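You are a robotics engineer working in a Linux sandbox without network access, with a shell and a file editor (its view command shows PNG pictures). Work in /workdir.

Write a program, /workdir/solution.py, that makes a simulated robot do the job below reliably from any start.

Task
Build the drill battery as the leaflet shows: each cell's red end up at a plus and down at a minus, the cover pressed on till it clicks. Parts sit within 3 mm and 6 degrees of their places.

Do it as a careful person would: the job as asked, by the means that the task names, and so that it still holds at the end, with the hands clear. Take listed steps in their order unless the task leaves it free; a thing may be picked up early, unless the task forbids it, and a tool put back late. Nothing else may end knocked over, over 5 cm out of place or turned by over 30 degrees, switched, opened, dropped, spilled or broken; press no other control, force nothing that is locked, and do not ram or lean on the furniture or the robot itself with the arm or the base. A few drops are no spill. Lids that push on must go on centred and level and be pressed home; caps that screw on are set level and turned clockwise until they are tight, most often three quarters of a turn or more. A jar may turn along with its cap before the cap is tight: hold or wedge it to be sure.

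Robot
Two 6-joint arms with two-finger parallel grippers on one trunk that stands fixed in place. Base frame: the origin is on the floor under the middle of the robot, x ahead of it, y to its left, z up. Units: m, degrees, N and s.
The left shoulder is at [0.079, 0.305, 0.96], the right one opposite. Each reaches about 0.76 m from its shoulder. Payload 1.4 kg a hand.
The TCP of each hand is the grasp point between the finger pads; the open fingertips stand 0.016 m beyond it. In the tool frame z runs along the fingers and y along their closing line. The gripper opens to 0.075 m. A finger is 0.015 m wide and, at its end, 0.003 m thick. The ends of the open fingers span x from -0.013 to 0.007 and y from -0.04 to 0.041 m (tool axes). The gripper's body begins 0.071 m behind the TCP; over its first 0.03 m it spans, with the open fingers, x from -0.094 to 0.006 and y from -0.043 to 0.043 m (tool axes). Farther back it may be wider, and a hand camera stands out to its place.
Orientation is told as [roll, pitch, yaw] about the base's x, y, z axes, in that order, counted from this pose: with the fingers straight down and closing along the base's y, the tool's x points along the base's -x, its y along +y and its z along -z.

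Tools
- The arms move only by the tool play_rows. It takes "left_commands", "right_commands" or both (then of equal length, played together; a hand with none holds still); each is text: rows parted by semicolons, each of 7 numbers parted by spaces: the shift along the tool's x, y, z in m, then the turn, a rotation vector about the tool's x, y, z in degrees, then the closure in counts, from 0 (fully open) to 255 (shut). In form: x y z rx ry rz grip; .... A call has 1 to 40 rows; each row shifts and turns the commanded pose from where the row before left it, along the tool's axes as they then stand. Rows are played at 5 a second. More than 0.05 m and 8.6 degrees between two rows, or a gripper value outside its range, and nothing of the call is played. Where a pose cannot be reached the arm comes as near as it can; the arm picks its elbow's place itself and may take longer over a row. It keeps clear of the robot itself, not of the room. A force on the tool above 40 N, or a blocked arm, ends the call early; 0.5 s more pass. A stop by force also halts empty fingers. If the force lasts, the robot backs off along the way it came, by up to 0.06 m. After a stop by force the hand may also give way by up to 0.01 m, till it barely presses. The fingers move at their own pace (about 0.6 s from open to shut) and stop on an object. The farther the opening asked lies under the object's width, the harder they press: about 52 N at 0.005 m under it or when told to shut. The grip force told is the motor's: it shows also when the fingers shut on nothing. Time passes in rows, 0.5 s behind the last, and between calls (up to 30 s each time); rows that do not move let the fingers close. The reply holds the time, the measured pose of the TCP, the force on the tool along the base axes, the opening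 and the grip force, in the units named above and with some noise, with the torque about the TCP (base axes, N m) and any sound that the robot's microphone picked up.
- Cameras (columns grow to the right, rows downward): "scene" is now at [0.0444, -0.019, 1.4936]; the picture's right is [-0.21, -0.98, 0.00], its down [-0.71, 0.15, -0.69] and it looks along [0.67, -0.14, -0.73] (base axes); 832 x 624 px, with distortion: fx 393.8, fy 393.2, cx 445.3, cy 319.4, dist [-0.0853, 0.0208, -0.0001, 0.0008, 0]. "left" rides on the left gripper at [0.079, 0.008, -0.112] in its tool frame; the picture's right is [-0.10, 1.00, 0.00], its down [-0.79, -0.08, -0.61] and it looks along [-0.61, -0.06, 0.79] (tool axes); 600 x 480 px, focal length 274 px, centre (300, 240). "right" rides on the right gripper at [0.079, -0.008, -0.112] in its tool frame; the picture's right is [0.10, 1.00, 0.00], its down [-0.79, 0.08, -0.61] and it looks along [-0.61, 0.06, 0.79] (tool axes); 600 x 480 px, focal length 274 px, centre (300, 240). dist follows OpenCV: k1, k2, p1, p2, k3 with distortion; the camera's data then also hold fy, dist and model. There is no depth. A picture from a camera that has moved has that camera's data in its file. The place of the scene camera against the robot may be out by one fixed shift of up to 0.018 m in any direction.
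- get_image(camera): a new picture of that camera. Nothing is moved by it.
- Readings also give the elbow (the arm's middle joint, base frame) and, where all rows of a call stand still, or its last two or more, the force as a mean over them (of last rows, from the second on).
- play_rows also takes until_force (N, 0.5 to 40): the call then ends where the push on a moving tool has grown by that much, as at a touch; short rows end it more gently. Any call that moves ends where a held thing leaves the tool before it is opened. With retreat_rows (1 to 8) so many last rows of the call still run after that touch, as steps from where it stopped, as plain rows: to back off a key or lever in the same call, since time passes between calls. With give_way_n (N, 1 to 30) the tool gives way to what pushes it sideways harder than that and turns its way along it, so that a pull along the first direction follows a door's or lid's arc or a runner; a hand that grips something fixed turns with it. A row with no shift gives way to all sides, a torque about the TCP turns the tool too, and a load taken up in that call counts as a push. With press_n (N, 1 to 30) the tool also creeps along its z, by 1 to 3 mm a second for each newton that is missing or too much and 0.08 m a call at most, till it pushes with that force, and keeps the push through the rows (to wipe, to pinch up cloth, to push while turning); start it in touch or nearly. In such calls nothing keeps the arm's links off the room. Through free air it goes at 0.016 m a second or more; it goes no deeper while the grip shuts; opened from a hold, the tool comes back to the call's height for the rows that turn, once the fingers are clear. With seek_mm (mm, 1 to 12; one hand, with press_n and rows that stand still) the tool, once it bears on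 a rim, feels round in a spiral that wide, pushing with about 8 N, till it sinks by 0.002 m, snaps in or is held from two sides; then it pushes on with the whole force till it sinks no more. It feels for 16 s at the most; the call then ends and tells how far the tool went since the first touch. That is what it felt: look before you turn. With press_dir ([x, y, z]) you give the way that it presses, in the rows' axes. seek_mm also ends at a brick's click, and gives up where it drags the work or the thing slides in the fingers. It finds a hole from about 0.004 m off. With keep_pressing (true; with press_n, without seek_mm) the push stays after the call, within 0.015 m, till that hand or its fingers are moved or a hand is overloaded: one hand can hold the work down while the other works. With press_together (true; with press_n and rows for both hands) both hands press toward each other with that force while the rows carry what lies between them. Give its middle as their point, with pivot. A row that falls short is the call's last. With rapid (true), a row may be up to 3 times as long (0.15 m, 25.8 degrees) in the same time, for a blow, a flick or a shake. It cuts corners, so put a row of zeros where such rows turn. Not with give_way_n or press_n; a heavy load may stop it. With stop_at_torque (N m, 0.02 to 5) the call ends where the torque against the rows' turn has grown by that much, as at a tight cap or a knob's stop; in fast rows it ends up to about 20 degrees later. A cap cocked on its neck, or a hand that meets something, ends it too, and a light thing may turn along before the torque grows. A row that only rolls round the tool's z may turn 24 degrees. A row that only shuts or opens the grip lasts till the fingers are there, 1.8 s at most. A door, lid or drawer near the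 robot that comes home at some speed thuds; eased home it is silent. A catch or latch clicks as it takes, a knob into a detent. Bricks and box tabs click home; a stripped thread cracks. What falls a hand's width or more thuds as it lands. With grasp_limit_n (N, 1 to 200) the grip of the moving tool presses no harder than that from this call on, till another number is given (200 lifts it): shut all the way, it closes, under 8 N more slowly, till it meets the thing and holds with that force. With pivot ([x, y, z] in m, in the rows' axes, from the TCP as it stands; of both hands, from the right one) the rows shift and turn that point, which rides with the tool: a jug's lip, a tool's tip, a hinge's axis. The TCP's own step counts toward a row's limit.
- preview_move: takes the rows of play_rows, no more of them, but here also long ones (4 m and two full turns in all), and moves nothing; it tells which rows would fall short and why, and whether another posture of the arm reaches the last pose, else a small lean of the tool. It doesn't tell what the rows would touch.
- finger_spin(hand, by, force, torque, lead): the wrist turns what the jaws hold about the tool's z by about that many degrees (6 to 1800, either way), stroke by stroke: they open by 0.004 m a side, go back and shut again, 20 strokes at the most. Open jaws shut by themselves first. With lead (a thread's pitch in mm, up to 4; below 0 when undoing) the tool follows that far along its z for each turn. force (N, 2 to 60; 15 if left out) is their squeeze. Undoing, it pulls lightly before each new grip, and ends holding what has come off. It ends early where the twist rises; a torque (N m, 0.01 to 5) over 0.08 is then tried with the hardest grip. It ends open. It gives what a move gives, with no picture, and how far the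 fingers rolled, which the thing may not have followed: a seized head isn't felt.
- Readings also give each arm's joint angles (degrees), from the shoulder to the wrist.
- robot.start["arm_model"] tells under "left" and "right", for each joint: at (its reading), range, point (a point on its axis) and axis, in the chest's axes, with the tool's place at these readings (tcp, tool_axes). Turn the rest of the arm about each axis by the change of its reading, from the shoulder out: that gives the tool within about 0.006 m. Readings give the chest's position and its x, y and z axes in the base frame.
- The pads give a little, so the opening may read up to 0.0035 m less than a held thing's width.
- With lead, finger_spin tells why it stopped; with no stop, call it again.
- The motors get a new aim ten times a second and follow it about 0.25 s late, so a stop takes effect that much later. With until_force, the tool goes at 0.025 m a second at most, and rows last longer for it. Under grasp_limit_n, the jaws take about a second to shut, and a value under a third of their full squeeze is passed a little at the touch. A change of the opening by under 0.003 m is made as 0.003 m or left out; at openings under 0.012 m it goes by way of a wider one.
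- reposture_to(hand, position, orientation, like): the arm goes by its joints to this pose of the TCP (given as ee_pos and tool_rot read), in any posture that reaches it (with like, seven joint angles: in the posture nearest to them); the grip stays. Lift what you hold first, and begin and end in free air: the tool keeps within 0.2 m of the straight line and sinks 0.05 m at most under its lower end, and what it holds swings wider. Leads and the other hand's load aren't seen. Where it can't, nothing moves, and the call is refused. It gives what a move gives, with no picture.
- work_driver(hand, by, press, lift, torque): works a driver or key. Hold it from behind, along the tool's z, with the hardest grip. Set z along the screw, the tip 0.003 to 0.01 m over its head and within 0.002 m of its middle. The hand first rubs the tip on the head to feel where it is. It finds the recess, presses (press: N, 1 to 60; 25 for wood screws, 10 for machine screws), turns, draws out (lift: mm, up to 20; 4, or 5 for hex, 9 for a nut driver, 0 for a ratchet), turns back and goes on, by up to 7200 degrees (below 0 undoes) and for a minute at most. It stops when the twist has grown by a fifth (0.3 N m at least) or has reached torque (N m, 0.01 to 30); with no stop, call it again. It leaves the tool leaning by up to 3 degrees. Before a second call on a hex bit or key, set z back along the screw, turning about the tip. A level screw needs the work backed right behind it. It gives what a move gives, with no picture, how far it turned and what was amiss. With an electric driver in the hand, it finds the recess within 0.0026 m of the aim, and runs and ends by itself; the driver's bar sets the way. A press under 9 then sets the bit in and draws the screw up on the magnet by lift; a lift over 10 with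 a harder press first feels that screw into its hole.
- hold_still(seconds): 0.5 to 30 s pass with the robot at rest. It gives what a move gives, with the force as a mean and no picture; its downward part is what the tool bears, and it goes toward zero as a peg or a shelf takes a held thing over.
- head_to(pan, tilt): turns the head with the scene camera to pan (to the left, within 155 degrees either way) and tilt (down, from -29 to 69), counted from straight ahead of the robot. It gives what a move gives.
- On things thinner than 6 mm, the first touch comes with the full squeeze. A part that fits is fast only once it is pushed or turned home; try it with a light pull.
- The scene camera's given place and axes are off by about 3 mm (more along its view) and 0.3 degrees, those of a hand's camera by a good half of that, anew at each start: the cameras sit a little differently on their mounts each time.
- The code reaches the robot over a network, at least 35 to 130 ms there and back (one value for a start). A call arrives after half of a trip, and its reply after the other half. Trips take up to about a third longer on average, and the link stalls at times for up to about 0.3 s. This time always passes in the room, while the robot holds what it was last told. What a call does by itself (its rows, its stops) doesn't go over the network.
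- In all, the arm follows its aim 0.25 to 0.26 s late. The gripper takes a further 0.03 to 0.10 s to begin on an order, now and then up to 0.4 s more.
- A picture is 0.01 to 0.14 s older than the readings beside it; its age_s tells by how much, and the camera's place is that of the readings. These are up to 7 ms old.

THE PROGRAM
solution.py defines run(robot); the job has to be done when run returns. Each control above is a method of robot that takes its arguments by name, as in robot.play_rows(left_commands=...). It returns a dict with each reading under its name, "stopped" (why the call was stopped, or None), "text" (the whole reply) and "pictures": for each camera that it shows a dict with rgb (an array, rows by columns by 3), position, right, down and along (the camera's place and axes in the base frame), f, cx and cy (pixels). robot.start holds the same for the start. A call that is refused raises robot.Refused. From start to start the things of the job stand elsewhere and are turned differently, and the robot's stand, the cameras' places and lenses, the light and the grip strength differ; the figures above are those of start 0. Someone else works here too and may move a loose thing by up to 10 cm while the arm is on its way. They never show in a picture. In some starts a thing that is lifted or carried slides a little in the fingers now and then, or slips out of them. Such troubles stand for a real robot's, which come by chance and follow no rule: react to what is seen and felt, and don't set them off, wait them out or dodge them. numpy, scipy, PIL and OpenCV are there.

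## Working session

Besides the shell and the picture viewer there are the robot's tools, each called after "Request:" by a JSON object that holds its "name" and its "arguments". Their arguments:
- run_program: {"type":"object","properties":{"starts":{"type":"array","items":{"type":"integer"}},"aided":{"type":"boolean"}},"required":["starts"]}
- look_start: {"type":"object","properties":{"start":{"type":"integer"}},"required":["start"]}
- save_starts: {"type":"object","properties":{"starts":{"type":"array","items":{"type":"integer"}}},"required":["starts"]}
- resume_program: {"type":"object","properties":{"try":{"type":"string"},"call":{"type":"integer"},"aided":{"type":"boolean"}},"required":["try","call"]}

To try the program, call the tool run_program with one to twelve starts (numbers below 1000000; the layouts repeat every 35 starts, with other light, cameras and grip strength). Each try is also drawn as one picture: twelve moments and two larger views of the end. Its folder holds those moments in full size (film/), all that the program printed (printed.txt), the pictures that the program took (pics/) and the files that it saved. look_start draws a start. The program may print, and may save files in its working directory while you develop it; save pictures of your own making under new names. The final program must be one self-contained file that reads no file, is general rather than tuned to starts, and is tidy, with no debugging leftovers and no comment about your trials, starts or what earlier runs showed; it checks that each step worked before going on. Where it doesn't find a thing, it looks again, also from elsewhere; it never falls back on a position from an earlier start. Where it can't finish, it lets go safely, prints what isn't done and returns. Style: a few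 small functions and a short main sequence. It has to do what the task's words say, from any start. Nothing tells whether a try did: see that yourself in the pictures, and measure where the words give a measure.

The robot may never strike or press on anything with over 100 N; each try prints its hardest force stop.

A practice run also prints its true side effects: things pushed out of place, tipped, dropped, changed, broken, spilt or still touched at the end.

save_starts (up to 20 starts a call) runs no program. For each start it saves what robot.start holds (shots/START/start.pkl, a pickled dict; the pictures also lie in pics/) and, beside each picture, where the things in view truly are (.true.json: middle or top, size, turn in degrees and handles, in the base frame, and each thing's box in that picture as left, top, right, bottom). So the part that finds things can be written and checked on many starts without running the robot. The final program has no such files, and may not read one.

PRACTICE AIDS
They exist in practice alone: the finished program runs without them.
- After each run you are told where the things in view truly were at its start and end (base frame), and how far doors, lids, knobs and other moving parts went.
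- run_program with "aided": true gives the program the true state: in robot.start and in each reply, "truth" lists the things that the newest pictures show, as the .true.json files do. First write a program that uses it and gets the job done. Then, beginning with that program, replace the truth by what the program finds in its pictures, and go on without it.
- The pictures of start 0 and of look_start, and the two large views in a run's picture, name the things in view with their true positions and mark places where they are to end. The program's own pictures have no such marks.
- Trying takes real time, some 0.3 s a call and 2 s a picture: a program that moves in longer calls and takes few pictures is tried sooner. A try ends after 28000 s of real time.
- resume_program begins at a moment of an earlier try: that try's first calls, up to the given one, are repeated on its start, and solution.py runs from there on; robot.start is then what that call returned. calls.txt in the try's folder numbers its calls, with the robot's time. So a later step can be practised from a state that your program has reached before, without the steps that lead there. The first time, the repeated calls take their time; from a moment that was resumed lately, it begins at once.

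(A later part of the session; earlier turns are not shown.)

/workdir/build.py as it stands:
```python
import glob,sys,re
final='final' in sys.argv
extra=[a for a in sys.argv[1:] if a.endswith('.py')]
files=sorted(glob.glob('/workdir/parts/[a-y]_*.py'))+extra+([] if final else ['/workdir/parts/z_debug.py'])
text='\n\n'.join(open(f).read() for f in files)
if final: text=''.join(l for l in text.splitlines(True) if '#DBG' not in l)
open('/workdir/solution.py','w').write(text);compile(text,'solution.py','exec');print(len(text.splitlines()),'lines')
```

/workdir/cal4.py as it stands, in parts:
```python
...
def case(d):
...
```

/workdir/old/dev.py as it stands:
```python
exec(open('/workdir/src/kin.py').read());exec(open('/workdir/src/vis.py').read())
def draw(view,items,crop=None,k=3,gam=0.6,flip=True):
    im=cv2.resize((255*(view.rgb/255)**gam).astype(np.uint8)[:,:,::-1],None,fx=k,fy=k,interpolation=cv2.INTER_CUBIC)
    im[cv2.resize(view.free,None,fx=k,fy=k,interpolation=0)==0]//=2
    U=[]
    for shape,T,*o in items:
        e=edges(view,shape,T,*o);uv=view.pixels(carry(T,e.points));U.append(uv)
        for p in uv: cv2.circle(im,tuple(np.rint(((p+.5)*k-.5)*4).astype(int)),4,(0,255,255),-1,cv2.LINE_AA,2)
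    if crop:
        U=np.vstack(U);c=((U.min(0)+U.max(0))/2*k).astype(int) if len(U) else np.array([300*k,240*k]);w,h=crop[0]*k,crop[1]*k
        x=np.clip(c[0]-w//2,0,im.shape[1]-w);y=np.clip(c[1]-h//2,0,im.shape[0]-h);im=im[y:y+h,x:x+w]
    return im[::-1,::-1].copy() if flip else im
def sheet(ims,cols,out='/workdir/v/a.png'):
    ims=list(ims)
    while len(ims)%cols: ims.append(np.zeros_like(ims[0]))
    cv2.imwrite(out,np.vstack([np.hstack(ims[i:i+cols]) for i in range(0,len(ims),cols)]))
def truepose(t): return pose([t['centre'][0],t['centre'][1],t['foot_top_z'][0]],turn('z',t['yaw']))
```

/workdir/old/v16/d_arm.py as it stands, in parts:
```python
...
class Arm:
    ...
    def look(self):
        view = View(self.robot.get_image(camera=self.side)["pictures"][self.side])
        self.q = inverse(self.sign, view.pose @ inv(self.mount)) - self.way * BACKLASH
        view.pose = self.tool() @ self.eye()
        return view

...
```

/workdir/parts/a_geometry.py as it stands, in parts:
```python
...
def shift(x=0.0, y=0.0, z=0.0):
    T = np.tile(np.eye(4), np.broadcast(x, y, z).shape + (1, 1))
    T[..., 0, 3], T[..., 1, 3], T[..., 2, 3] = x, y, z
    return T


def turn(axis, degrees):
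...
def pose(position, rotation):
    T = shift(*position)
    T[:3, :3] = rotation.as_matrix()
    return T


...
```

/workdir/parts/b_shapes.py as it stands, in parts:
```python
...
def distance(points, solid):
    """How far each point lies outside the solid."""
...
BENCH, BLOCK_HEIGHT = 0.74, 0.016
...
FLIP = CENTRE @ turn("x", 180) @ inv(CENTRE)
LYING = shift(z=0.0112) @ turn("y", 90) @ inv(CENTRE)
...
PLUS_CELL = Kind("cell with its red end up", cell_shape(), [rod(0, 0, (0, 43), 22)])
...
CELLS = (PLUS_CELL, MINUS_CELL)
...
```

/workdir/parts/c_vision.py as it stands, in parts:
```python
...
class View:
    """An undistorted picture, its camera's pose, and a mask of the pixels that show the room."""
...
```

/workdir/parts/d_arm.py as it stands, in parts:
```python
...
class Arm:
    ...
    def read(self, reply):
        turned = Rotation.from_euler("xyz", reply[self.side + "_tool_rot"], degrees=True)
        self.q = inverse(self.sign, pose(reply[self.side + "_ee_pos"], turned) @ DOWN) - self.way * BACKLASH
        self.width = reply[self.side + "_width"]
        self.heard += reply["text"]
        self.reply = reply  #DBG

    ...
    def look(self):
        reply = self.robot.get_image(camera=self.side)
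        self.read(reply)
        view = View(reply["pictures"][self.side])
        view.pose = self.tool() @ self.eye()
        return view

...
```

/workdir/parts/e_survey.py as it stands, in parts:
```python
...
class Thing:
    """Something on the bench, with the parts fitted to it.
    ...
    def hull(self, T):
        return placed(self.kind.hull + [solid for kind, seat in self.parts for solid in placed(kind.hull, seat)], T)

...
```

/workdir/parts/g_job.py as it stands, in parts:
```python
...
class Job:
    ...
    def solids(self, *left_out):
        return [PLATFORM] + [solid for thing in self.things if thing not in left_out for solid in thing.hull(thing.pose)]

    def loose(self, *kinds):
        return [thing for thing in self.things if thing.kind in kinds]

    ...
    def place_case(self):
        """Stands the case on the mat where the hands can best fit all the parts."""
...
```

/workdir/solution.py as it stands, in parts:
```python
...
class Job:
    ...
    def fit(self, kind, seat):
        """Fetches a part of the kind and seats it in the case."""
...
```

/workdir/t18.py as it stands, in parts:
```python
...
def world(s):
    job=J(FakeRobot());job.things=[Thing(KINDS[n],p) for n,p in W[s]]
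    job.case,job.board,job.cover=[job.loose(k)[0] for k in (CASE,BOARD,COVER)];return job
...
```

```bash
cd /workdir && cat > t38.py <<'E'
from t18 import *
rng=np.random.default_rng(int(sys.argv[1]));ok=n=0
for s in list(W)[int(sys.argv[1])::2]:
    job=world(s);job.place_case();print()
    base=list(job.things);cells=job.loose(*CELLS)
    for trial in range(4):
        keepn=rng.integers(0,8);order=rng.permutation(10);c0=cells[order[0]]
        others=[copy(cells[k]) for k in order[1:1+keepn]]
        while True:
            p=c0.pose[:2,3]+rng.normal(0,0.03,2)
            if all(norm(o.pose[:2,3]-p)>0.035 for o in others) and all(distance(np.r_[p,0.755],so)>0.022 for t in base if t.kind not in CELLS for so in t.hull(t.pose)): break
        h=rng.uniform(0,360);z=BENCH+0.016*(rng.random()<0.5)
        c=Thing(PLUS_CELL,shift(*p,z)@turn('z',h)@LYING)
        if trial==3: c=Thing(PLUS_CELL,shift(*p,z)@FLIP)
        job.things=[t for t in base if t.kind not in CELLS]+[c];hidden=others
        job.solids=lambda *lo,job=job,hidden=hidden:Job.solids(job,*lo)+[so for o in hidden for so in o.hull(o.pose)]
        job.case.parts=STEPS[:5];t=time.time()
        print(s,(p*1000).round(),'h %.0f z %.3f'%(h,z),'flip'*(trial==3),end=': ')
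        try: job.fit(5);ok+=1
        except Setback as e: print('FAIL',e,end='')
        for a in job.arms: a.load=None
        n+=1;print(' %.0fs'%(time.time()-t))
print(ok,n)
E
(python t38.py 0 > v/o1.txt 2>&1 & python t38.py 1 > v/o2.txt 2>&1; wait); cat v/o1.txt v/o2.txt | grep -v '^$' | cut -c1-200
```

```text
0 [ 605. -324.] h 196 z 0.740 : r5.7/-70/68  -> [ 595. -143.] lying r7.0/50/129  -> [ 509. -217.]  r1.2/15/69   5s
0 [ 578. -321.] h 10 z 0.756 : r4.3/90/72 w43 -> [ 595. -143.] lying r7.0/50/129  -> [ 509. -217.]  r1.2/15/69   5s
0 [538. 186.] h 260 z 0.740 : l7.2/-50/54  -> [615. -41.] lying r5.7/-40/48  -> [ 565. -218.]  r1.2/20/79   5s
0 [501. 179.] h 214 z 0.756 flip: l5.0/140/35  -> [ 499. -198.] lying r4.6/90/68 w43 -> [ 595. -116.] lying r6.0/50/129  -> [ 509. -217.]  r1.2/15/69   8s
l1.3/25/70  -> [477. -41.]  
2 [610. 231.] h 121 z 0.756 : l3.5/-40/79  -> [462.  97.]  r1.4/30/94   4s
2 [ 420. -252.] h 242 z 0.756 : r3.0/45/98  -> [ 573. -120.]  r1.3/25/86   4s
2 [591. 266.] h 358 z 0.740 : l5.3/140/53  -> [546. -17.] lying l5.6/140/73  -> [574.  37.] lying r5.9/55/104  -> [ 573. -120.]  r1.3/25/86   7s
2 [ 517. -240.] h 336 z 0.756 flip: r3.5/140/95  -> [452.  78.] lying l4.3/50/85  -> [545. -39.]  r1.3/25/86   7s
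r0.8/10/80  -> [502. -57.]  
4 [ 491. -337.] h 350 z 0.740 : r4.7/90/76 w43 -> [ 468. -205.] lying r3.6/50/134  -> [ 466. -145.]  r1.5/20/74   6s
4 [ 472. -429.] h 335 z 0.756 : r3.7/90/76 w43 -> [ 468. -205.] lying r3.6/50/134  -> [ 466. -145.]  r1.5/20/74   6s
4 [ 516. -380.] h 24 z 0.740 : r5.0/90/94  -> [ 468. -205.] lying r3.6/50/134  -> [ 466. -145.]  r1.5/20/74   6s
4 [ 487. -443.] h 211 z 0.740 flip: r4.7/-130/64  -> [ 468. -205.] lying r3.6/50/134  -> [ 466. -145.]  r1.5/20/74   7s
r1.4/25/68  -> [473.  -4.]  
6 [612. 159.] h 16 z 0.740 : l5.8/120/52  -> [509. -92.] lying r3.8/50/102  -> [ 564. -116.]  r1.1/25/76   6s
6 [ 517. -364.] h 340 z 0.756 : r3.9/90/77 w43 -> [565. -94.] lying r3.8/50/95  -> [568. -35.]  r1.3/30/85   6s
6 [497. 235.] h 111 z 0.756 : l3.0/50/71  -> [ 536. -115.]  r1.1/25/76   4s
6 [600. 175.] h 240 z 0.740 flip: l5.0/-130/44  -> [574. 122.] lying l4.8/90/65 w43 -> [568. -13.] lying r4.2/50/110  -> [ 536. -115.]  r1.1/25/76   8s
r0.8/10/75  -> [466. -59.]  
8 [ 468. -364.] h 328 z 0.740 : r4.8/90/89 w43 -> [ 502. -206.] lying r3.6/50/121  -> [ 530. -174.]  r1.1/25/91   6s
8 [434. 105.] h 2 z 0.740 : l5.7/130/62  -> [563. -19.] lying r4.4/-40/92  -> [ 474. -200.]  r1.1/25/91   7s
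8 [327. 184.] h 346 z 0.756 : l5.8/60/78  -> [ 503. -174.]  r1.1/25/91   5s
8 [ 552. -299.] h 314 z 0.756 flip: r4.0/-130/77  -> [ 455. -245.] lying r4.5/-40/80  -> [ 501. -228.]  r1.1/25/91   7s
r0.9/20/66  -> [539.  17.]  
11 [589. 287.] h 59 z 0.740 : l5.0/90/65 w43 -> [585.  74.] lying l6.2/-40/43  -> [529.  95.]  l1.8/40/60   6s
11 [494. 124.] h 291 z 0.756 : r5.3/-45/59  -> [501. -67.]  l1.8/40/60   3s
11 [ 577. -215.] h 137 z 0.756 : r3.6/-40/61  -> [501. -67.]  l1.8/40/60   3s
11 [539. 194.] h 116 z 0.740 flip: l6.2/140/37  -> [557. -46.] lying r3.9/50/88  -> [501.  95.]  l1.8/40/60   6s
14 [382. 145.] h 307 z 0.756 : r3.2/50/137  -> [ 469. -178.]  r1.1/25/87   5s
14 [ 439. -384.] h 171 z 0.740 : r4.6/-90/112  -> [ 396. -225.] lying r3.6/50/137  -> [ 469. -178.]  r1.1/25/87   7s
14 [351.  35.] h 154 z 0.756 : l3.4/-40/74  -> [353. -19.]  r1.1/25/87   5s
14 [341. 202.] h 205 z 0.740 flip: l4.4/140/74  -> [ 385. -186.] lying r3.6/50/137  -> [ 469. -178.]  r1.1/25/87   7s
l1.8/35/54  -> [535. 101.]  
17 [ 517. -155.] h 212 z 0.756 : r4.6/-50/53  -> [498.  13.]  l1.6/20/72   4s
17 [ 555. -158.] h 118 z 0.756 : r3.7/90/69 w43 -> [510. -86.] lying l4.7/-40/82  -> [498.  40.]  l1.7/20/72   8s
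17 [667. 386.] h 318 z 0.740 : l5.2/90/66 w43 -> [554. -18.] lying r4.2/50/106  -> [498.  13.]  l1.6/20/72   7s
17 [ 525. -107.] h 333 z 0.756 flip: r4.2/-130/54  -> [510. -86.] lying l4.7/-40/82  -> [498.  40.]  l1.7/20/72   7s
r1.0/15/84  -> [490. -50.]  
19 [ 432. -344.] h 296 z 0.740 : r6.6/60/123  -> [ 560. -193.]  r1.4/25/77   4s
19 [535. 166.] h 142 z 0.756 : l4.3/-40/46  -> [ 449. -136.]  r1.4/20/78   5s
19 [ 548. -306.] h 15 z 0.756 : r4.0/90/70 w43 -> [ 476. -169.] lying r3.8/50/122  -> [ 532. -192.]  r1.4/20/78   7s
19 [443.  93.] h 301 z 0.740 flip: l4.4/140/64  -> [ 437. -198.] lying r4.5/50/127  -> [ 504. -165.]  r1.4/20/78   8s
36 36
r1.2/15/78  -> [467.  -0.]  
1 [460. 149.] h 198 z 0.756 : r3.5/-40/85  -> [ 450. -141.]  r1.2/15/73   4s
1 [491. 287.] h 94 z 0.740 : l3.9/50/81  -> [ 450. -168.]  r1.2/15/73   4s
1 [ 605. -326.] h 349 z 0.740 : r5.2/120/97  -> [ 439. -149.] lying r4.2/50/121  -> [ 506. -114.]  r1.2/15/73   7s
1 [685. 212.] h 307 z 0.740 flip: FAIL unreachable 3s
r1.5/35/92  -> [ 547. -122.]  
3 [506. 349.] h 283 z 0.756 : l3.1/50/99  -> [509. -35.]  r1.3/20/77   5s
3 [ 385. -294.] h 232 z 0.740 : r4.2/50/109  -> [509. -35.]  r1.3/20/77   5s
3 [ 524. -396.] h 152 z 0.740 : r4.9/-40/51  -> [509. -35.]  r1.3/20/77   4s
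3 [753. 189.] h 299 z 0.756 flip: l6.7/-120/40  -> [621.  40.] lying l4.8/90/72 w43 -> [556.  57.] lying r4.6/-40/51  -> [509. -35.]  r1.3/20/77   10s
5 [ 488. -357.] h 94 z 0.756 : r3.1/50/116  -> [467.  -4.]  r1.1/25/105   6s
5 [505. 207.] h 123 z 0.740 : l6.0/-40/54  -> [ 354. -193.]  r1.1/25/105   4s
5 [402. 113.] h 135 z 0.756 : l4.6/-35/72  -> [ 354. -112.]  r1.1/25/105   6s
5 [362. 156.] h 350 z 0.740 flip: l4.3/140/115  -> [344. -93.] lying r3.6/50/116  -> [467.  -4.]  r1.1/25/105   8s
l0.9/10/85  -> [441.   4.]  
7 [ 474. -236.] h 176 z 0.756 : r4.4/-50/98  -> [403. -74.]  l1.2/15/83   5s
7 [582. 294.] h 347 z 0.756 : l3.8/110/73  -> [392. -56.] lying r3.6/50/93  -> [430. 142.]  l1.1/10/75   8s
7 [ 392. -316.] h 351 z 0.740 : r4.8/90/80 w43 -> [422. -85.] lying r3.7/50/93  -> [430. 142.]  l1.1/10/75   9s
7 [679. 287.] h 231 z 0.756 flip: l5.5/-120/63  -> [449. 153.] lying l4.4/-40/92  -> [430.  88.]  l1.1/10/75   9s
r0.9/15/79  -> [481.  -2.]  
9 [491. 362.] h 326 z 0.756 : l3.8/90/70  -> [462.  64.] lying l5.3/55/129  -> [503. 135.]  l1.2/15/69   9s
9 [652. 255.] h 172 z 0.756 : l3.3/-40/84  -> [446. 110.]  l1.2/15/69   4s
9 [625. 262.] h 104 z 0.740 : l5.0/90/67 w43 -> [530. 113.] lying l3.7/50/133  -> [446.  83.]  l1.2/15/69   8s
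9 [449. 259.] h 67 z 0.740 flip: l4.5/140/88  -> [442. -58.] lying r4.7/50/91  -> [447. 137.]  l1.2/15/69   9s
l1.6/30/60  -> [473.  95.]  
13 [565. 331.] h 48 z 0.756 : l3.9/90/60 w43 -> [541. 100.] lying l3.7/50/127  -> [513. 203.]  l1.4/20/61   6s
13 [ 476. -148.] h 43 z 0.756 : l5.3/-40/75  -> [513. 203.]  l1.4/20/61   4s
13 [ 518. -230.] h 218 z 0.756 : r3.7/-40/50  -> [513. -13.]  l1.5/25/67   3s
13 [ 484. -226.] h 167 z 0.740 flip: r5.0/140/60  -> [541. 100.] lying l3.7/50/127  -> [513. 203.]  l1.4/20/61   5s
15 [533. 269.] h 48 z 0.756 : l3.9/90/61 w43 -> [ 353. -112.] lying r4.3/90/79 w43 -> [417. -78.] lying r3.7/50/130  -> [454. -94.]  r1.2/15/64   14s
15 [510. 336.] h 227 z 0.740 : l4.9/-40/49  -> [455. -67.]  r1.2/15/64   5s
15 [ 538. -265.] h 24 z 0.740 : r4.8/90/97 w43 -> [ 380. -139.] lying r3.6/50/127  -> [455. -67.]  r1.2/15/64   10s
15 [391. 233.] h 153 z 0.740 flip: l4.4/140/105  -> [ 388. -102.] lying r3.6/50/127  -> [455. -67.]  r1.2/15/64   10s
r1.1/10/86  -> [372.  37.]  
18 [ 343. -270.] h 234 z 0.740 : r4.3/50/139  -> [ 442. -130.]  r1.1/10/78   6s
18 [346. 201.] h 25 z 0.756 : l3.7/50/105  -> [ 386. -131.]  r1.1/10/78   6s
18 [ 454. -252.] h 290 z 0.740 : r4.5/50/139  -> [ 442. -130.]  r1.1/10/78   6s
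18 [ 301. -280.] h 77 z 0.740 flip: r4.4/140/135  -> [ 403. -122.] lying l4.3/55/121  -> [ 357. -104.]  r1.1/10/78   10s
31 32
```

```bash
cd /workdir && python build.py && cat > sm.sh <<'E'
#!/bin/bash
# summary of runs
for d in "$@"; do echo "== $d: $(tail -1 $d/calls.txt) blocked $(grep -c BLOCKED $d/notes.txt) ok $(grep -c ' OK ' $d/notes.txt) inspects $(grep -c inspect $d/notes.txt)"; grep -E "SETBACK|admit|wide|swung" $d/notes.txt | cut -c1-150 | head -${N:-12}; cat $d/printed.txt | tail -5; done
E
chmod +x sm.sh
```

```text
1393 lines
```

Request:
{"name": "run_program", "arguments": {"starts": [3,10,17,18], "aided": true}}

```text
start 3: the program crashed; ended at 22 s after 6 calls; force stops 0; side effects: none; picture: runs/017_start3/film.png
truly, at the start (base frame, m): battery case middle [0.584, -0.016, 0.771], turned 111.0 degrees; battery cell middle [0.483, 0.317, 0.761], turned 49.0 degrees; battery cell middle [0.514, 0.195, 0.765], turned 91.0 degrees; battery cell middle [0.515, 0.14, 0.765], turned 91.0 degrees; battery cell middle [0.742, 0.233, 0.761], turned -146.0 degrees; battery cell middle [0.642, 0.124, 0.761], turned -64.0 degrees; battery cell middle [0.494, -0.282, 0.765], turned 81.0 degrees; battery cell middle [0.388, -0.301, 0.761], turned 80.0 degrees; battery cell middle [0.477, -0.391, 0.765], turned 81.0 degrees; battery cell middle [0.545, -0.346, 0.765], turned 81.0 degrees; link board middle [0.427, 0.064, 0.765], turned 80.0 degrees; battery cover middle [0.42, -0.153, 0.77], turned -95.0 degrees; cell block middle [0.515, -0.341, 0.748], turned -99.0 degrees; small grindstone middle [0.49, 0.675, 0.748], turned -90.0 degrees; hand crank middle [0.59, 0.611, 0.79], turned 90.0 degrees; cell block middle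 [0.544, 0.196, 0.748], turned -89.0 degrees
truly, at the end (base frame, m): battery case middle [0.584, -0.016, 0.771], turned 111.0 degrees; battery cell middle [0.483, 0.317, 0.761], turned 49.0 degrees; battery cell middle [0.514, 0.195, 0.765], turned 91.0 degrees; battery cell middle [0.515, 0.14, 0.765], turned 91.0 degrees; battery cell middle [0.742, 0.233, 0.761], turned -146.0 degrees; battery cell middle [0.642, 0.124, 0.761], turned -64.0 degrees; battery cell middle [0.494, -0.282, 0.765], turned 81.0 degrees; battery cell middle [0.388, -0.301, 0.761], turned 80.0 degrees; battery cell middle [0.477, -0.391, 0.765], turned 81.0 degrees; battery cell middle [0.554, -0.292, 0.765], turned 81.0 degrees; battery cell middle [0.545, -0.346, 0.765], turned 81.0 degrees; link board middle [0.427, 0.064, 0.765], turned 80.0 degrees; battery cover middle [0.42, -0.153, 0.77], turned -95.0 degrees; cell block middle [0.544, 0.196, 0.748], turned -89.0 degrees; punch box middle [0.33, -0.64, 0.748], turned -4.0 degrees; leaflet middle [0.784, -0.065, 0.873], turned -90.0 degrees
truly, parts that move: brown mailer left front ear turns from 90 (shut) to 0 (open) degrees: -0 at the start, -0 to -0 on the way, -0 at the end; brown mailer left inner wall turns from 90 (shut) to 0 (open) degrees: -0 at the start, -0 to -0 on the way, -0 at the end; brown mailer left wall top turns from 90 (shut) to 0 (open) degrees: -0 at the start, -0 to -0 on the way, -0 at the end
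Traceback (most recent call last):
  File "solution.py", line 1389, in run
    try: _run(_ROBOT[0])
         ~~~~^^^^^^^^^^^
  File "solution.py", line 1344, in run
    job.attempt(job.get_bearings)
    ~~~~~~~~~~~^^^^^^^^^^^^^^^^^^
  File "solution.py", line 1325, in attempt
    return step(*arguments)
  File "solution.py", line 1038, in get_bearings
    for _, view in self.look_over(thing, [arm]):
                   ~~~~~~~~~~~~~~^^^^^^^^^^^^^^
  File "solution.py", line 1031, in look_over
    return [(arms[n], arms[n].look())]
                      ~~~~~~~~~~~~^^
  File "solution.py", line 495, in look
    self.read(reply)
    ~~~~~~~~~^^^^^^^
  File "solution.py", line 474, in read
    turned = Rotation.from_euler("xyz", reply[self.side + "_tool_rot"], degrees=True)
                                        ~~~~~^^^^^^^^^^^^^^^^^^^^^^^^^
KeyError: 'left_tool_rot'

start 10: the program crashed; ended at 19 s after 6 calls; force stops 0; side effects: none; picture: runs/017_start10/film.png
truly, at the start (base frame, m): battery case middle [0.492, 0.082, 0.771], turned 6.0 degrees; battery cell middle [0.438, 0.347, 0.761], turned 163.0 degrees; battery cell middle [0.511, 0.322, 0.765], turned 91.0 degrees; battery cell middle [0.512, 0.267, 0.765], turned 91.0 degrees; battery cell middle [0.635, 0.434, 0.761], turned 1.0 degrees; battery cell middle [0.654, 0.305, 0.761], turned 24.0 degrees; battery cell middle [0.518, -0.15, 0.765], turned 93.0 degrees; battery cell middle [0.485, -0.221, 0.761], turned -119.0 degrees; battery cell middle [0.524, -0.26, 0.765], turned 93.0 degrees; battery cell middle [0.578, -0.147, 0.765], turned 93.0 degrees; battery cell middle [0.648, -0.202, 0.761], turned 88.0 degrees; link board middle [0.421, 0.223, 0.765], turned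 -86.0 degrees; battery cover middle [0.412, -0.081, 0.77], turned -97.0 degrees; punch box middle [0.33, -0.49, 0.748], turned -4.0 degrees; brown mailer left inner wall middle [0.348, -0.592, 0.741], turned to -0.0 degrees (shut 90.0, open 0.0); brown mailer left wall top middle [0.348, -0.624, 0.741], turned to -0.0 degrees (shut 90.0, open 0.0)
truly, at the end (base frame, m): battery case middle [0.492, 0.082, 0.771], turned 6.0 degrees; battery cell middle [0.438, 0.347, 0.761], turned 163.0 degrees; battery cell middle [0.511, 0.322, 0.765], turned 91.0 degrees; battery cell middle [0.512, 0.267, 0.765], turned 91.0 degrees; battery cell middle [0.635, 0.434, 0.761], turned 1.0 degrees; battery cell middle [0.518, -0.15, 0.765], turned 93.0 degrees; battery cell middle [0.485, -0.221, 0.761], turned -119.0 degrees; battery cell middle [0.524, -0.26, 0.765], turned 93.0 degrees; battery cell middle [0.578, -0.147, 0.765], turned 93.0 degrees; battery cell middle [0.648, -0.202, 0.761], turned 88.0 degrees; link board middle [0.421, 0.223, 0.765], turned -86.0 degrees; battery cover middle [0.412, -0.081, 0.77], turned -97.0 degrees; cell block middle [0.541, 0.323, 0.748], turned -89.0 degrees; punch box middle [0.33, -0.49, 0.748], turned -4.0 degrees; brown mailer left inner wall middle [0.348, -0.592, 0.741], turned to -0.0 degrees (shut 90.0, open 0.0); brown mailer left wall top middle [0.348, -0.624, 0.741], turned to -0.0 degrees (shut 90.0, open 0.0)
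truly, parts that move: brown mailer left inner wall turns from 90 (shut) to 0 (open) degrees: -0 at the start, -0 to -0 on the way, -0 at the end; brown mailer left wall top turns from 90 (shut) to 0 (open) degrees: -0 at the start, -0 to -0 on the way, -0 at the end
Traceback (most recent call last):
  File "solution.py", line 1389, in run
    try: _run(_ROBOT[0])
         ~~~~^^^^^^^^^^^
  File "solution.py", line 1344, in run
    job.attempt(job.get_bearings)
    ~~~~~~~~~~~^^^^^^^^^^^^^^^^^^
  File "solution.py", line 1325, in attempt
    return step(*arguments)
  File "solution.py", line 1038, in get_bearings
    for _, view in self.look_over(thing, [arm]):
                   ~~~~~~~~~~~~~~^^^^^^^^^^^^^^
  File "solution.py", line 1031, in look_over
    return [(arms[n], arms[n].look())]
                      ~~~~~~~~~~~~^^
  File "solution.py", line 495, in look
    self.read(reply)
    ~~~~~~~~~^^^^^^^
  File "solution.py", line 474, in read
    turned = Rotation.from_euler("xyz", reply[self.side + "_tool_rot"], degrees=True)
                                        ~~~~~^^^^^^^^^^^^^^^^^^^^^^^^^
KeyError: 'left_tool_rot'

start 17: the program crashed; ended at 21 s after 6 calls; force stops 0; side effects: none; picture: runs/017_start17/film.png
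truly, at the start (base frame, m): battery case middle [0.537, 0.024, 0.771], turned -164.0 degrees; battery cell middle [0.398, 0.379, 0.761], turned 107.0 degrees; battery cell middle [0.515, 0.285, 0.765], turned 90.0 degrees; battery cell middle [0.515, 0.23, 0.765], turned 90.0 degrees; battery cell middle [0.559, 0.425, 0.761], turned 179.0 degrees; battery cell middle [0.657, 0.389, 0.761], turned 35.0 degrees; battery cell middle [0.519, -0.154, 0.765], turned 90.0 degrees; battery cell middle [0.519, -0.209, 0.765], turned 90.0 degrees; battery cell middle [0.519, -0.264, 0.765], turned 90.0 degrees; battery cell middle [0.579, -0.154, 0.765], turned 90.0 degrees; battery cell middle [0.778, -0.197, 0.761], turned -113.0 degrees; link board middle [0.421, 0.245, 0.765], turned 77.0 degrees; battery cover middle [0.418, -0.164, 0.77], turned -99.0 degrees; cell block middle [0.549, -0.209, 0.748], turned -90.0 degrees; punch box middle [0.33, -0.54, 0.748], turned -4.0 degrees; cell block middle [0.545, 0.285, 0.748], turned -90.0 degrees
truly, at the end (base frame, m): battery case middle [0.537, 0.024, 0.771], turned -164.0 degrees; battery cell middle [0.398, 0.379, 0.761], turned 107.0 degrees; battery cell middle [0.515, 0.285, 0.765], turned 90.0 degrees; battery cell middle [0.515, 0.23, 0.765], turned 90.0 degrees; battery cell middle [0.559, 0.425, 0.761], turned 179.0 degrees; battery cell middle [0.519, -0.154, 0.765], turned 90.0 degrees; battery cell middle [0.519, -0.209, 0.765], turned 90.0 degrees; battery cell middle [0.519, -0.264, 0.765], turned 90.0 degrees; battery cell middle [0.579, -0.154, 0.765], turned 90.0 degrees; battery cell middle [0.778, -0.197, 0.761], turned -113.0 degrees; link board middle [0.421, 0.245, 0.765], turned 77.0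 degrees; battery cover middle [0.418, -0.164, 0.77], turned -99.0 degrees; cell block middle [0.545, 0.285, 0.748], turned -90.0 degrees; punch box middle [0.33, -0.54, 0.748], turned -4.0 degrees; brown mailer left inner wall middle [0.348, -0.642, 0.741], turned to -0.0 degrees (shut 90.0, open 0.0); brown mailer left wall top middle [0.348, -0.674, 0.741], turned to -0.0 degrees (shut 90.0, open 0.0)
truly, parts that move: brown mailer left inner wall turns from 90 (shut) to 0 (open) degrees: -0 at the start, -0 to -0 on the way, -0 at the end; brown mailer left wall top turns from 90 (shut) to 0 (open) degrees: -0 at the start, -0 to -0 on the way, -0 at the end
Traceback (most recent call last):
  File "solution.py", line 1389, in run
    try: _run(_ROBOT[0])
         ~~~~^^^^^^^^^^^
  File "solution.py", line 1344, in run
    job.attempt(job.get_bearings)
    ~~~~~~~~~~~^^^^^^^^^^^^^^^^^^
  File "solution.py", line 1325, in attempt
    return step(*arguments)
  File "solution.py", line 1038, in get_bearings
    for _, view in self.look_over(thing, [arm]):
                   ~~~~~~~~~~~~~~^^^^^^^^^^^^^^
  File "solution.py", line 1031, in look_over
    return [(arms[n], arms[n].look())]
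                      ~~~~~~~~~~~~^^
  File "solution.py", line 495, in look
    self.read(reply)
    ~~~~~~~~~^^^^^^^
  File "solution.py", line 474, in read
    turned = Rotation.from_euler("xyz", reply[self.side + "_tool_rot"], degrees=True)
                                        ~~~~~^^^^^^^^^^^^^^^^^^^^^^^^^
KeyError: 'left_tool_rot'

start 18: the program crashed; ended at 20 s after 6 calls; force stops 0; side effects: none; picture: runs/017_start18/film.png
truly, at the start (base frame, m): battery case middle [0.384, -0.053, 0.771], turned -85.0 degrees; battery cell middle [0.371, 0.359, 0.761], turned 129.0 degrees; battery cell middle [0.341, 0.225, 0.765], turned 82.0 degrees; battery cell middle [0.333, 0.171, 0.765], turned 82.0 degrees; battery cell middle [0.457, 0.35, 0.761], turned -77.0 degrees; battery cell middle [0.486, 0.177, 0.761], turned 93.0 degrees; battery cell middle [0.414, -0.244, 0.765], turned 89.0 degrees; battery cell middle [0.329, -0.288, 0.761], turned -131.0 degrees; battery cell middle [0.412, -0.354, 0.765], turned 89.0 degrees; battery cell middle [0.474, -0.244, 0.765], turned 89.0 degrees; battery cell middle [0.473, -0.299, 0.765], turned 89.0 degrees; link board middle [0.256, 0.268, 0.765], turned 92.0 degrees; battery cover middle [0.271, -0.092, 0.77], turned 111.0 degrees; cell block middle [0.443, -0.299, 0.748], turned -91.0 degrees; cell block middle [0.371, 0.221, 0.748], turned -98.0 degrees; hand crank middle [0.44, 0.661, 0.79], turned 90.0 degrees
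truly, at the end (base frame, m): battery case middle [0.384, -0.053, 0.771], turned -85.0 degrees; battery cell middle [0.371, 0.359, 0.761], turned 129.0 degrees; battery cell middle [0.341, 0.225, 0.765], turned 82.0 degrees; battery cell middle [0.333, 0.171, 0.765], turned 82.0 degrees; battery cell middle [0.486, 0.177, 0.761], turned 93.0 degrees; battery cell middle [0.414, -0.244, 0.765], turned 89.0 degrees; battery cell middle [0.329, -0.288, 0.761], turned -131.0 degrees; battery cell middle [0.412, -0.354, 0.765], turned 89.0 degrees; battery cell middle [0.474, -0.244, 0.765], turned 89.0 degrees; battery cell middle [0.473, -0.299, 0.765], turned 89.0 degrees; link board middle [0.256, 0.268, 0.765], turned 92.0 degrees; battery cover middle [0.271, -0.092, 0.77], turned 111.0 degrees; cell block middle [0.371, 0.221, 0.748], turned -98.0 degrees; punch box middle [0.18, -0.59, 0.748], turned -4.0 degrees; brown mailer left inner wall middle [0.198, -0.692, 0.741], turned to -0.0 degrees (shut 90.0, open 0.0); brown mailer left wall top middle [0.198, -0.724, 0.741], turned to -0.0 degrees (shut 90.0, open 0.0)
truly, parts that move: brown mailer left inner wall turns from 90 (shut) to 0 (open) degrees: -0 at the start, -0 to -0 on the way, -0 at the end; brown mailer left wall top turns from 90 (shut) to 0 (open) degrees: -0 at the start, -0 to -0 on the way, -0 at the end
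Traceback (most recent call last):
  File "solution.py", line 1389, in run
    try: _run(_ROBOT[0])
         ~~~~^^^^^^^^^^^
  File "solution.py", line 1344, in run
    job.attempt(job.get_bearings)
    ~~~~~~~~~~~^^^^^^^^^^^^^^^^^^
  File "solution.py", line 1325, in attempt
    return step(*arguments)
  File "solution.py", line 1038, in get_bearings
    for _, view in self.look_over(thing, [arm]):
                   ~~~~~~~~~~~~~~^^^^^^^^^^^^^^
  File "solution.py", line 1031, in look_over
    return [(arms[n], arms[n].look())]
                      ~~~~~~~~~~~~^^
  File "solution.py", line 495, in look
    self.read(reply)
    ~~~~~~~~~^^^^^^^
  File "solution.py", line 474, in read
    turned = Rotation.from_euler("xyz", reply[self.side + "_tool_rot"], degrees=True)
                                        ~~~~~^^^^^^^^^^^^^^^^^^^^^^^^^
KeyError: 'left_tool_rot'
```

```bash
cd /workdir && python - <<'E'
p='/workdir/parts/d_arm.py';s=open(p).read()
s=s.replace('''        reply = self.robot.get_image(camera=self.side)
        self.read(reply)
        view = View(reply["pictures"][self.side])
''','''        view = View(self.robot.get_image(camera=self.side)["pictures"][self.side])
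''')
open(p,'w').write(s)
E
python build.py; wc -l parts/*
```

```text
1391 lines
  111 parts/a_geometry.py
  120 parts/b_shapes.py
  197 parts/c_vision.py
  158 parts/d_arm.py
  152 parts/e_survey.py
  124 parts/f_plan.py
  474 parts/g_job.py
   41 parts/z_debug.py
 1377 total
```

Request:
{"name": "run_program", "arguments": {"starts": [3,17], "aided": true}}

```text
start 3: the program ran to its end; ended at 1756 s after 865 calls; force stops 0; side effects: none; picture: runs/018_start3/film.png
truly, at the start (base frame, m): battery case middle [0.584, -0.016, 0.771], turned 111.0 degrees; battery cell middle [0.483, 0.317, 0.761], turned 49.0 degrees; battery cell middle [0.514, 0.195, 0.765], turned 91.0 degrees; battery cell middle [0.515, 0.14, 0.765], turned 91.0 degrees; battery cell middle [0.742, 0.233, 0.761], turned -146.0 degrees; battery cell middle [0.642, 0.124, 0.761], turned -64.0 degrees; battery cell middle [0.494, -0.282, 0.765], turned 81.0 degrees; battery cell middle [0.388, -0.301, 0.761], turned 80.0 degrees; battery cell middle [0.477, -0.391, 0.765], turned 81.0 degrees; battery cell middle [0.545, -0.346, 0.765], turned 81.0 degrees; link board middle [0.427, 0.064, 0.765], turned 80.0 degrees; battery cover middle [0.42, -0.153, 0.77], turned -95.0 degrees; cell block middle [0.515, -0.341, 0.748], turned -99.0 degrees; small grindstone middle [0.49, 0.675, 0.748], turned -90.0 degrees; hand crank middle [0.59, 0.611, 0.79], turned 90.0 degrees; cell block middle [0.544, 0.196, 0.748], turned -89.0 degrees
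truly, at the end (base frame, m): battery case middle [0.528, -0.113, 0.771], turned 45.0 degrees; battery cell middle [0.5, -0.157, 0.768], turned -14.0 degrees; battery cell middle [0.554, -0.104, 0.768], turned 58.0 degrees; battery cell middle [0.519, -0.139, 0.768], turned 119.0 degrees; battery cell middle [0.536, -0.121, 0.768], turned 152.0 degrees; battery cell middle [0.572, -0.086, 0.768], turned 48.0 degrees; battery cell middle [0.519, -0.104, 0.768], turned 133.0 degrees; battery cell middle [0.501, -0.121, 0.768], turned 127.0 degrees; battery cell middle [0.484, -0.139, 0.768], turned 157.0 degrees; battery cell middle [0.554, -0.068, 0.768], turned 110.0 degrees; battery cell middle [0.537, -0.086, 0.768], turned 123.0 degrees; link board middle [0.528, -0.113, 0.815], turned 45.0 degrees; battery cover middle [0.528, -0.113, 0.796], turned 45.0 degrees; punch box middle [0.33, -0.64, 0.748], turned -4.0 degrees; brown mailer left inner wall middle [0.348, -0.742, 0.741], turned to -0.0 degrees (shut 90.0, open 0.0); brown mailer left wall top middle [0.348, -0.774, 0.741], turned to -0.0 degrees (shut 90.0, open 0.0)
truly, parts that move: brown mailer left front ear turns from 90 (shut) to 0 (open) degrees: -0 at the start, -0 to -0 on the way, -0 at the end; brown mailer left inner wall turns from 90 (shut) to 0 (open) degrees: -0 at the start, -0 to -0 on the way, -0 at the end; brown mailer left wall top turns from 90 (shut) to 0 (open) degrees: -0 at the start, -0 to -0 on the way, -0 at the end

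start 17: the program ran to its end; ended at 708 s after 443 calls; force stops 0; side effects: none; picture: runs/018_start17/film.png
truly, at the start (base frame, m): battery case middle [0.537, 0.024, 0.771], turned -164.0 degrees; battery cell middle [0.398, 0.379, 0.761], turned 107.0 degrees; battery cell middle [0.515, 0.285, 0.765], turned 90.0 degrees; battery cell middle [0.515, 0.23, 0.765], turned 90.0 degrees; battery cell middle [0.559, 0.425, 0.761], turned 179.0 degrees; battery cell middle [0.657, 0.389, 0.761], turned 35.0 degrees; battery cell middle [0.519, -0.154, 0.765], turned 90.0 degrees; battery cell middle [0.519, -0.209, 0.765], turned 90.0 degrees; battery cell middle [0.519, -0.264, 0.765], turned 90.0 degrees; battery cell middle [0.579, -0.154, 0.765], turned 90.0 degrees; battery cell middle [0.778, -0.197, 0.761], turned -113.0 degrees; link board middle [0.421, 0.245, 0.765], turned 77.0 degrees; battery cover middle [0.418, -0.164, 0.77], turned -99.0 degrees; cell block middle [0.549, -0.209, 0.748], turned -90.0 degrees; punch box middle [0.33, -0.54, 0.748], turned -4.0 degrees; cell block middle [0.545, 0.285, 0.748], turned -90.0 degrees
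truly, at the end (base frame, m): battery case middle [0.536, 0.095, 0.771], turned -44.0 degrees; battery cell middle [0.527, 0.121, 0.768], turned 42.0 degrees; battery cell middle [0.509, 0.139, 0.768], turned 72.0 degrees; battery cell middle [0.544, 0.104, 0.768], turned 56.0 degrees; battery cell middle [0.563, 0.086, 0.768], turned 127.0 degrees; battery cell middle [0.58, 0.069, 0.768], turned 77.0 degrees; link board middle [0.536, 0.094, 0.815], turned -44.0 degrees; battery cover middle [0.536, 0.095, 0.796], turned -44.0 degrees; punch box middle [0.33, -0.54, 0.748], turned -4.0 degrees; brown mailer left inner wall middle [0.348, -0.642, 0.741], turned to -0.0 degrees (shut 90.0, open 0.0); brown mailer left wall top middle [0.348, -0.674, 0.741], turned to -0.0 degrees (shut 90.0, open 0.0); brown mailer left front ear middle [0.273, -0.72, 0.741], turned to -0.0 degrees (shut 90.0, open 0.0); brown mailer left outer wall middle [0.348, -0.707, 0.741], turned to -0.0 degrees (shut 90.0, open 0.0); brown mailer left back ear middle [0.423, -0.72, 0.741], turned to 0.0 degrees (shut 90.0, open 0.0); brown mailer front wall middle [0.271, -0.815, 0.741], turned to 0.0 degrees (shut 90.0, open 0.0); brown mailer middle [0.348, -0.815, 0.741], turned -90.0 degrees
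truly, parts that move: brown mailer left inner wall turns from 90 (shut) to 0 (open) degrees: -0 at the start, -0 to -0 on the way, -0 at the end; brown mailer left wall top turns from 90 (shut) to 0 (open) degrees: -0 at the start, -0 to -0 on the way, -0 at the end; brown mailer left front ear turns from 90 (shut) to 0 (open) degrees: -0 at the start, -0 to -0 on the way, -0 at the end; brown mailer left back ear turns from 90 (shut) to 0 (open) degrees: 0 at the start, 0 to 0 on the way, 0 at the end; brown mailer left outer wall turns from 90 (shut) to 0 (open) degrees: -0 at the start, -0 to -0 on the way, -0 at the end; brown mailer front wall turns from 90 (shut) to 0 (open) degrees: 0 at the start, 0 to 0 on the way, 0 at the end
```

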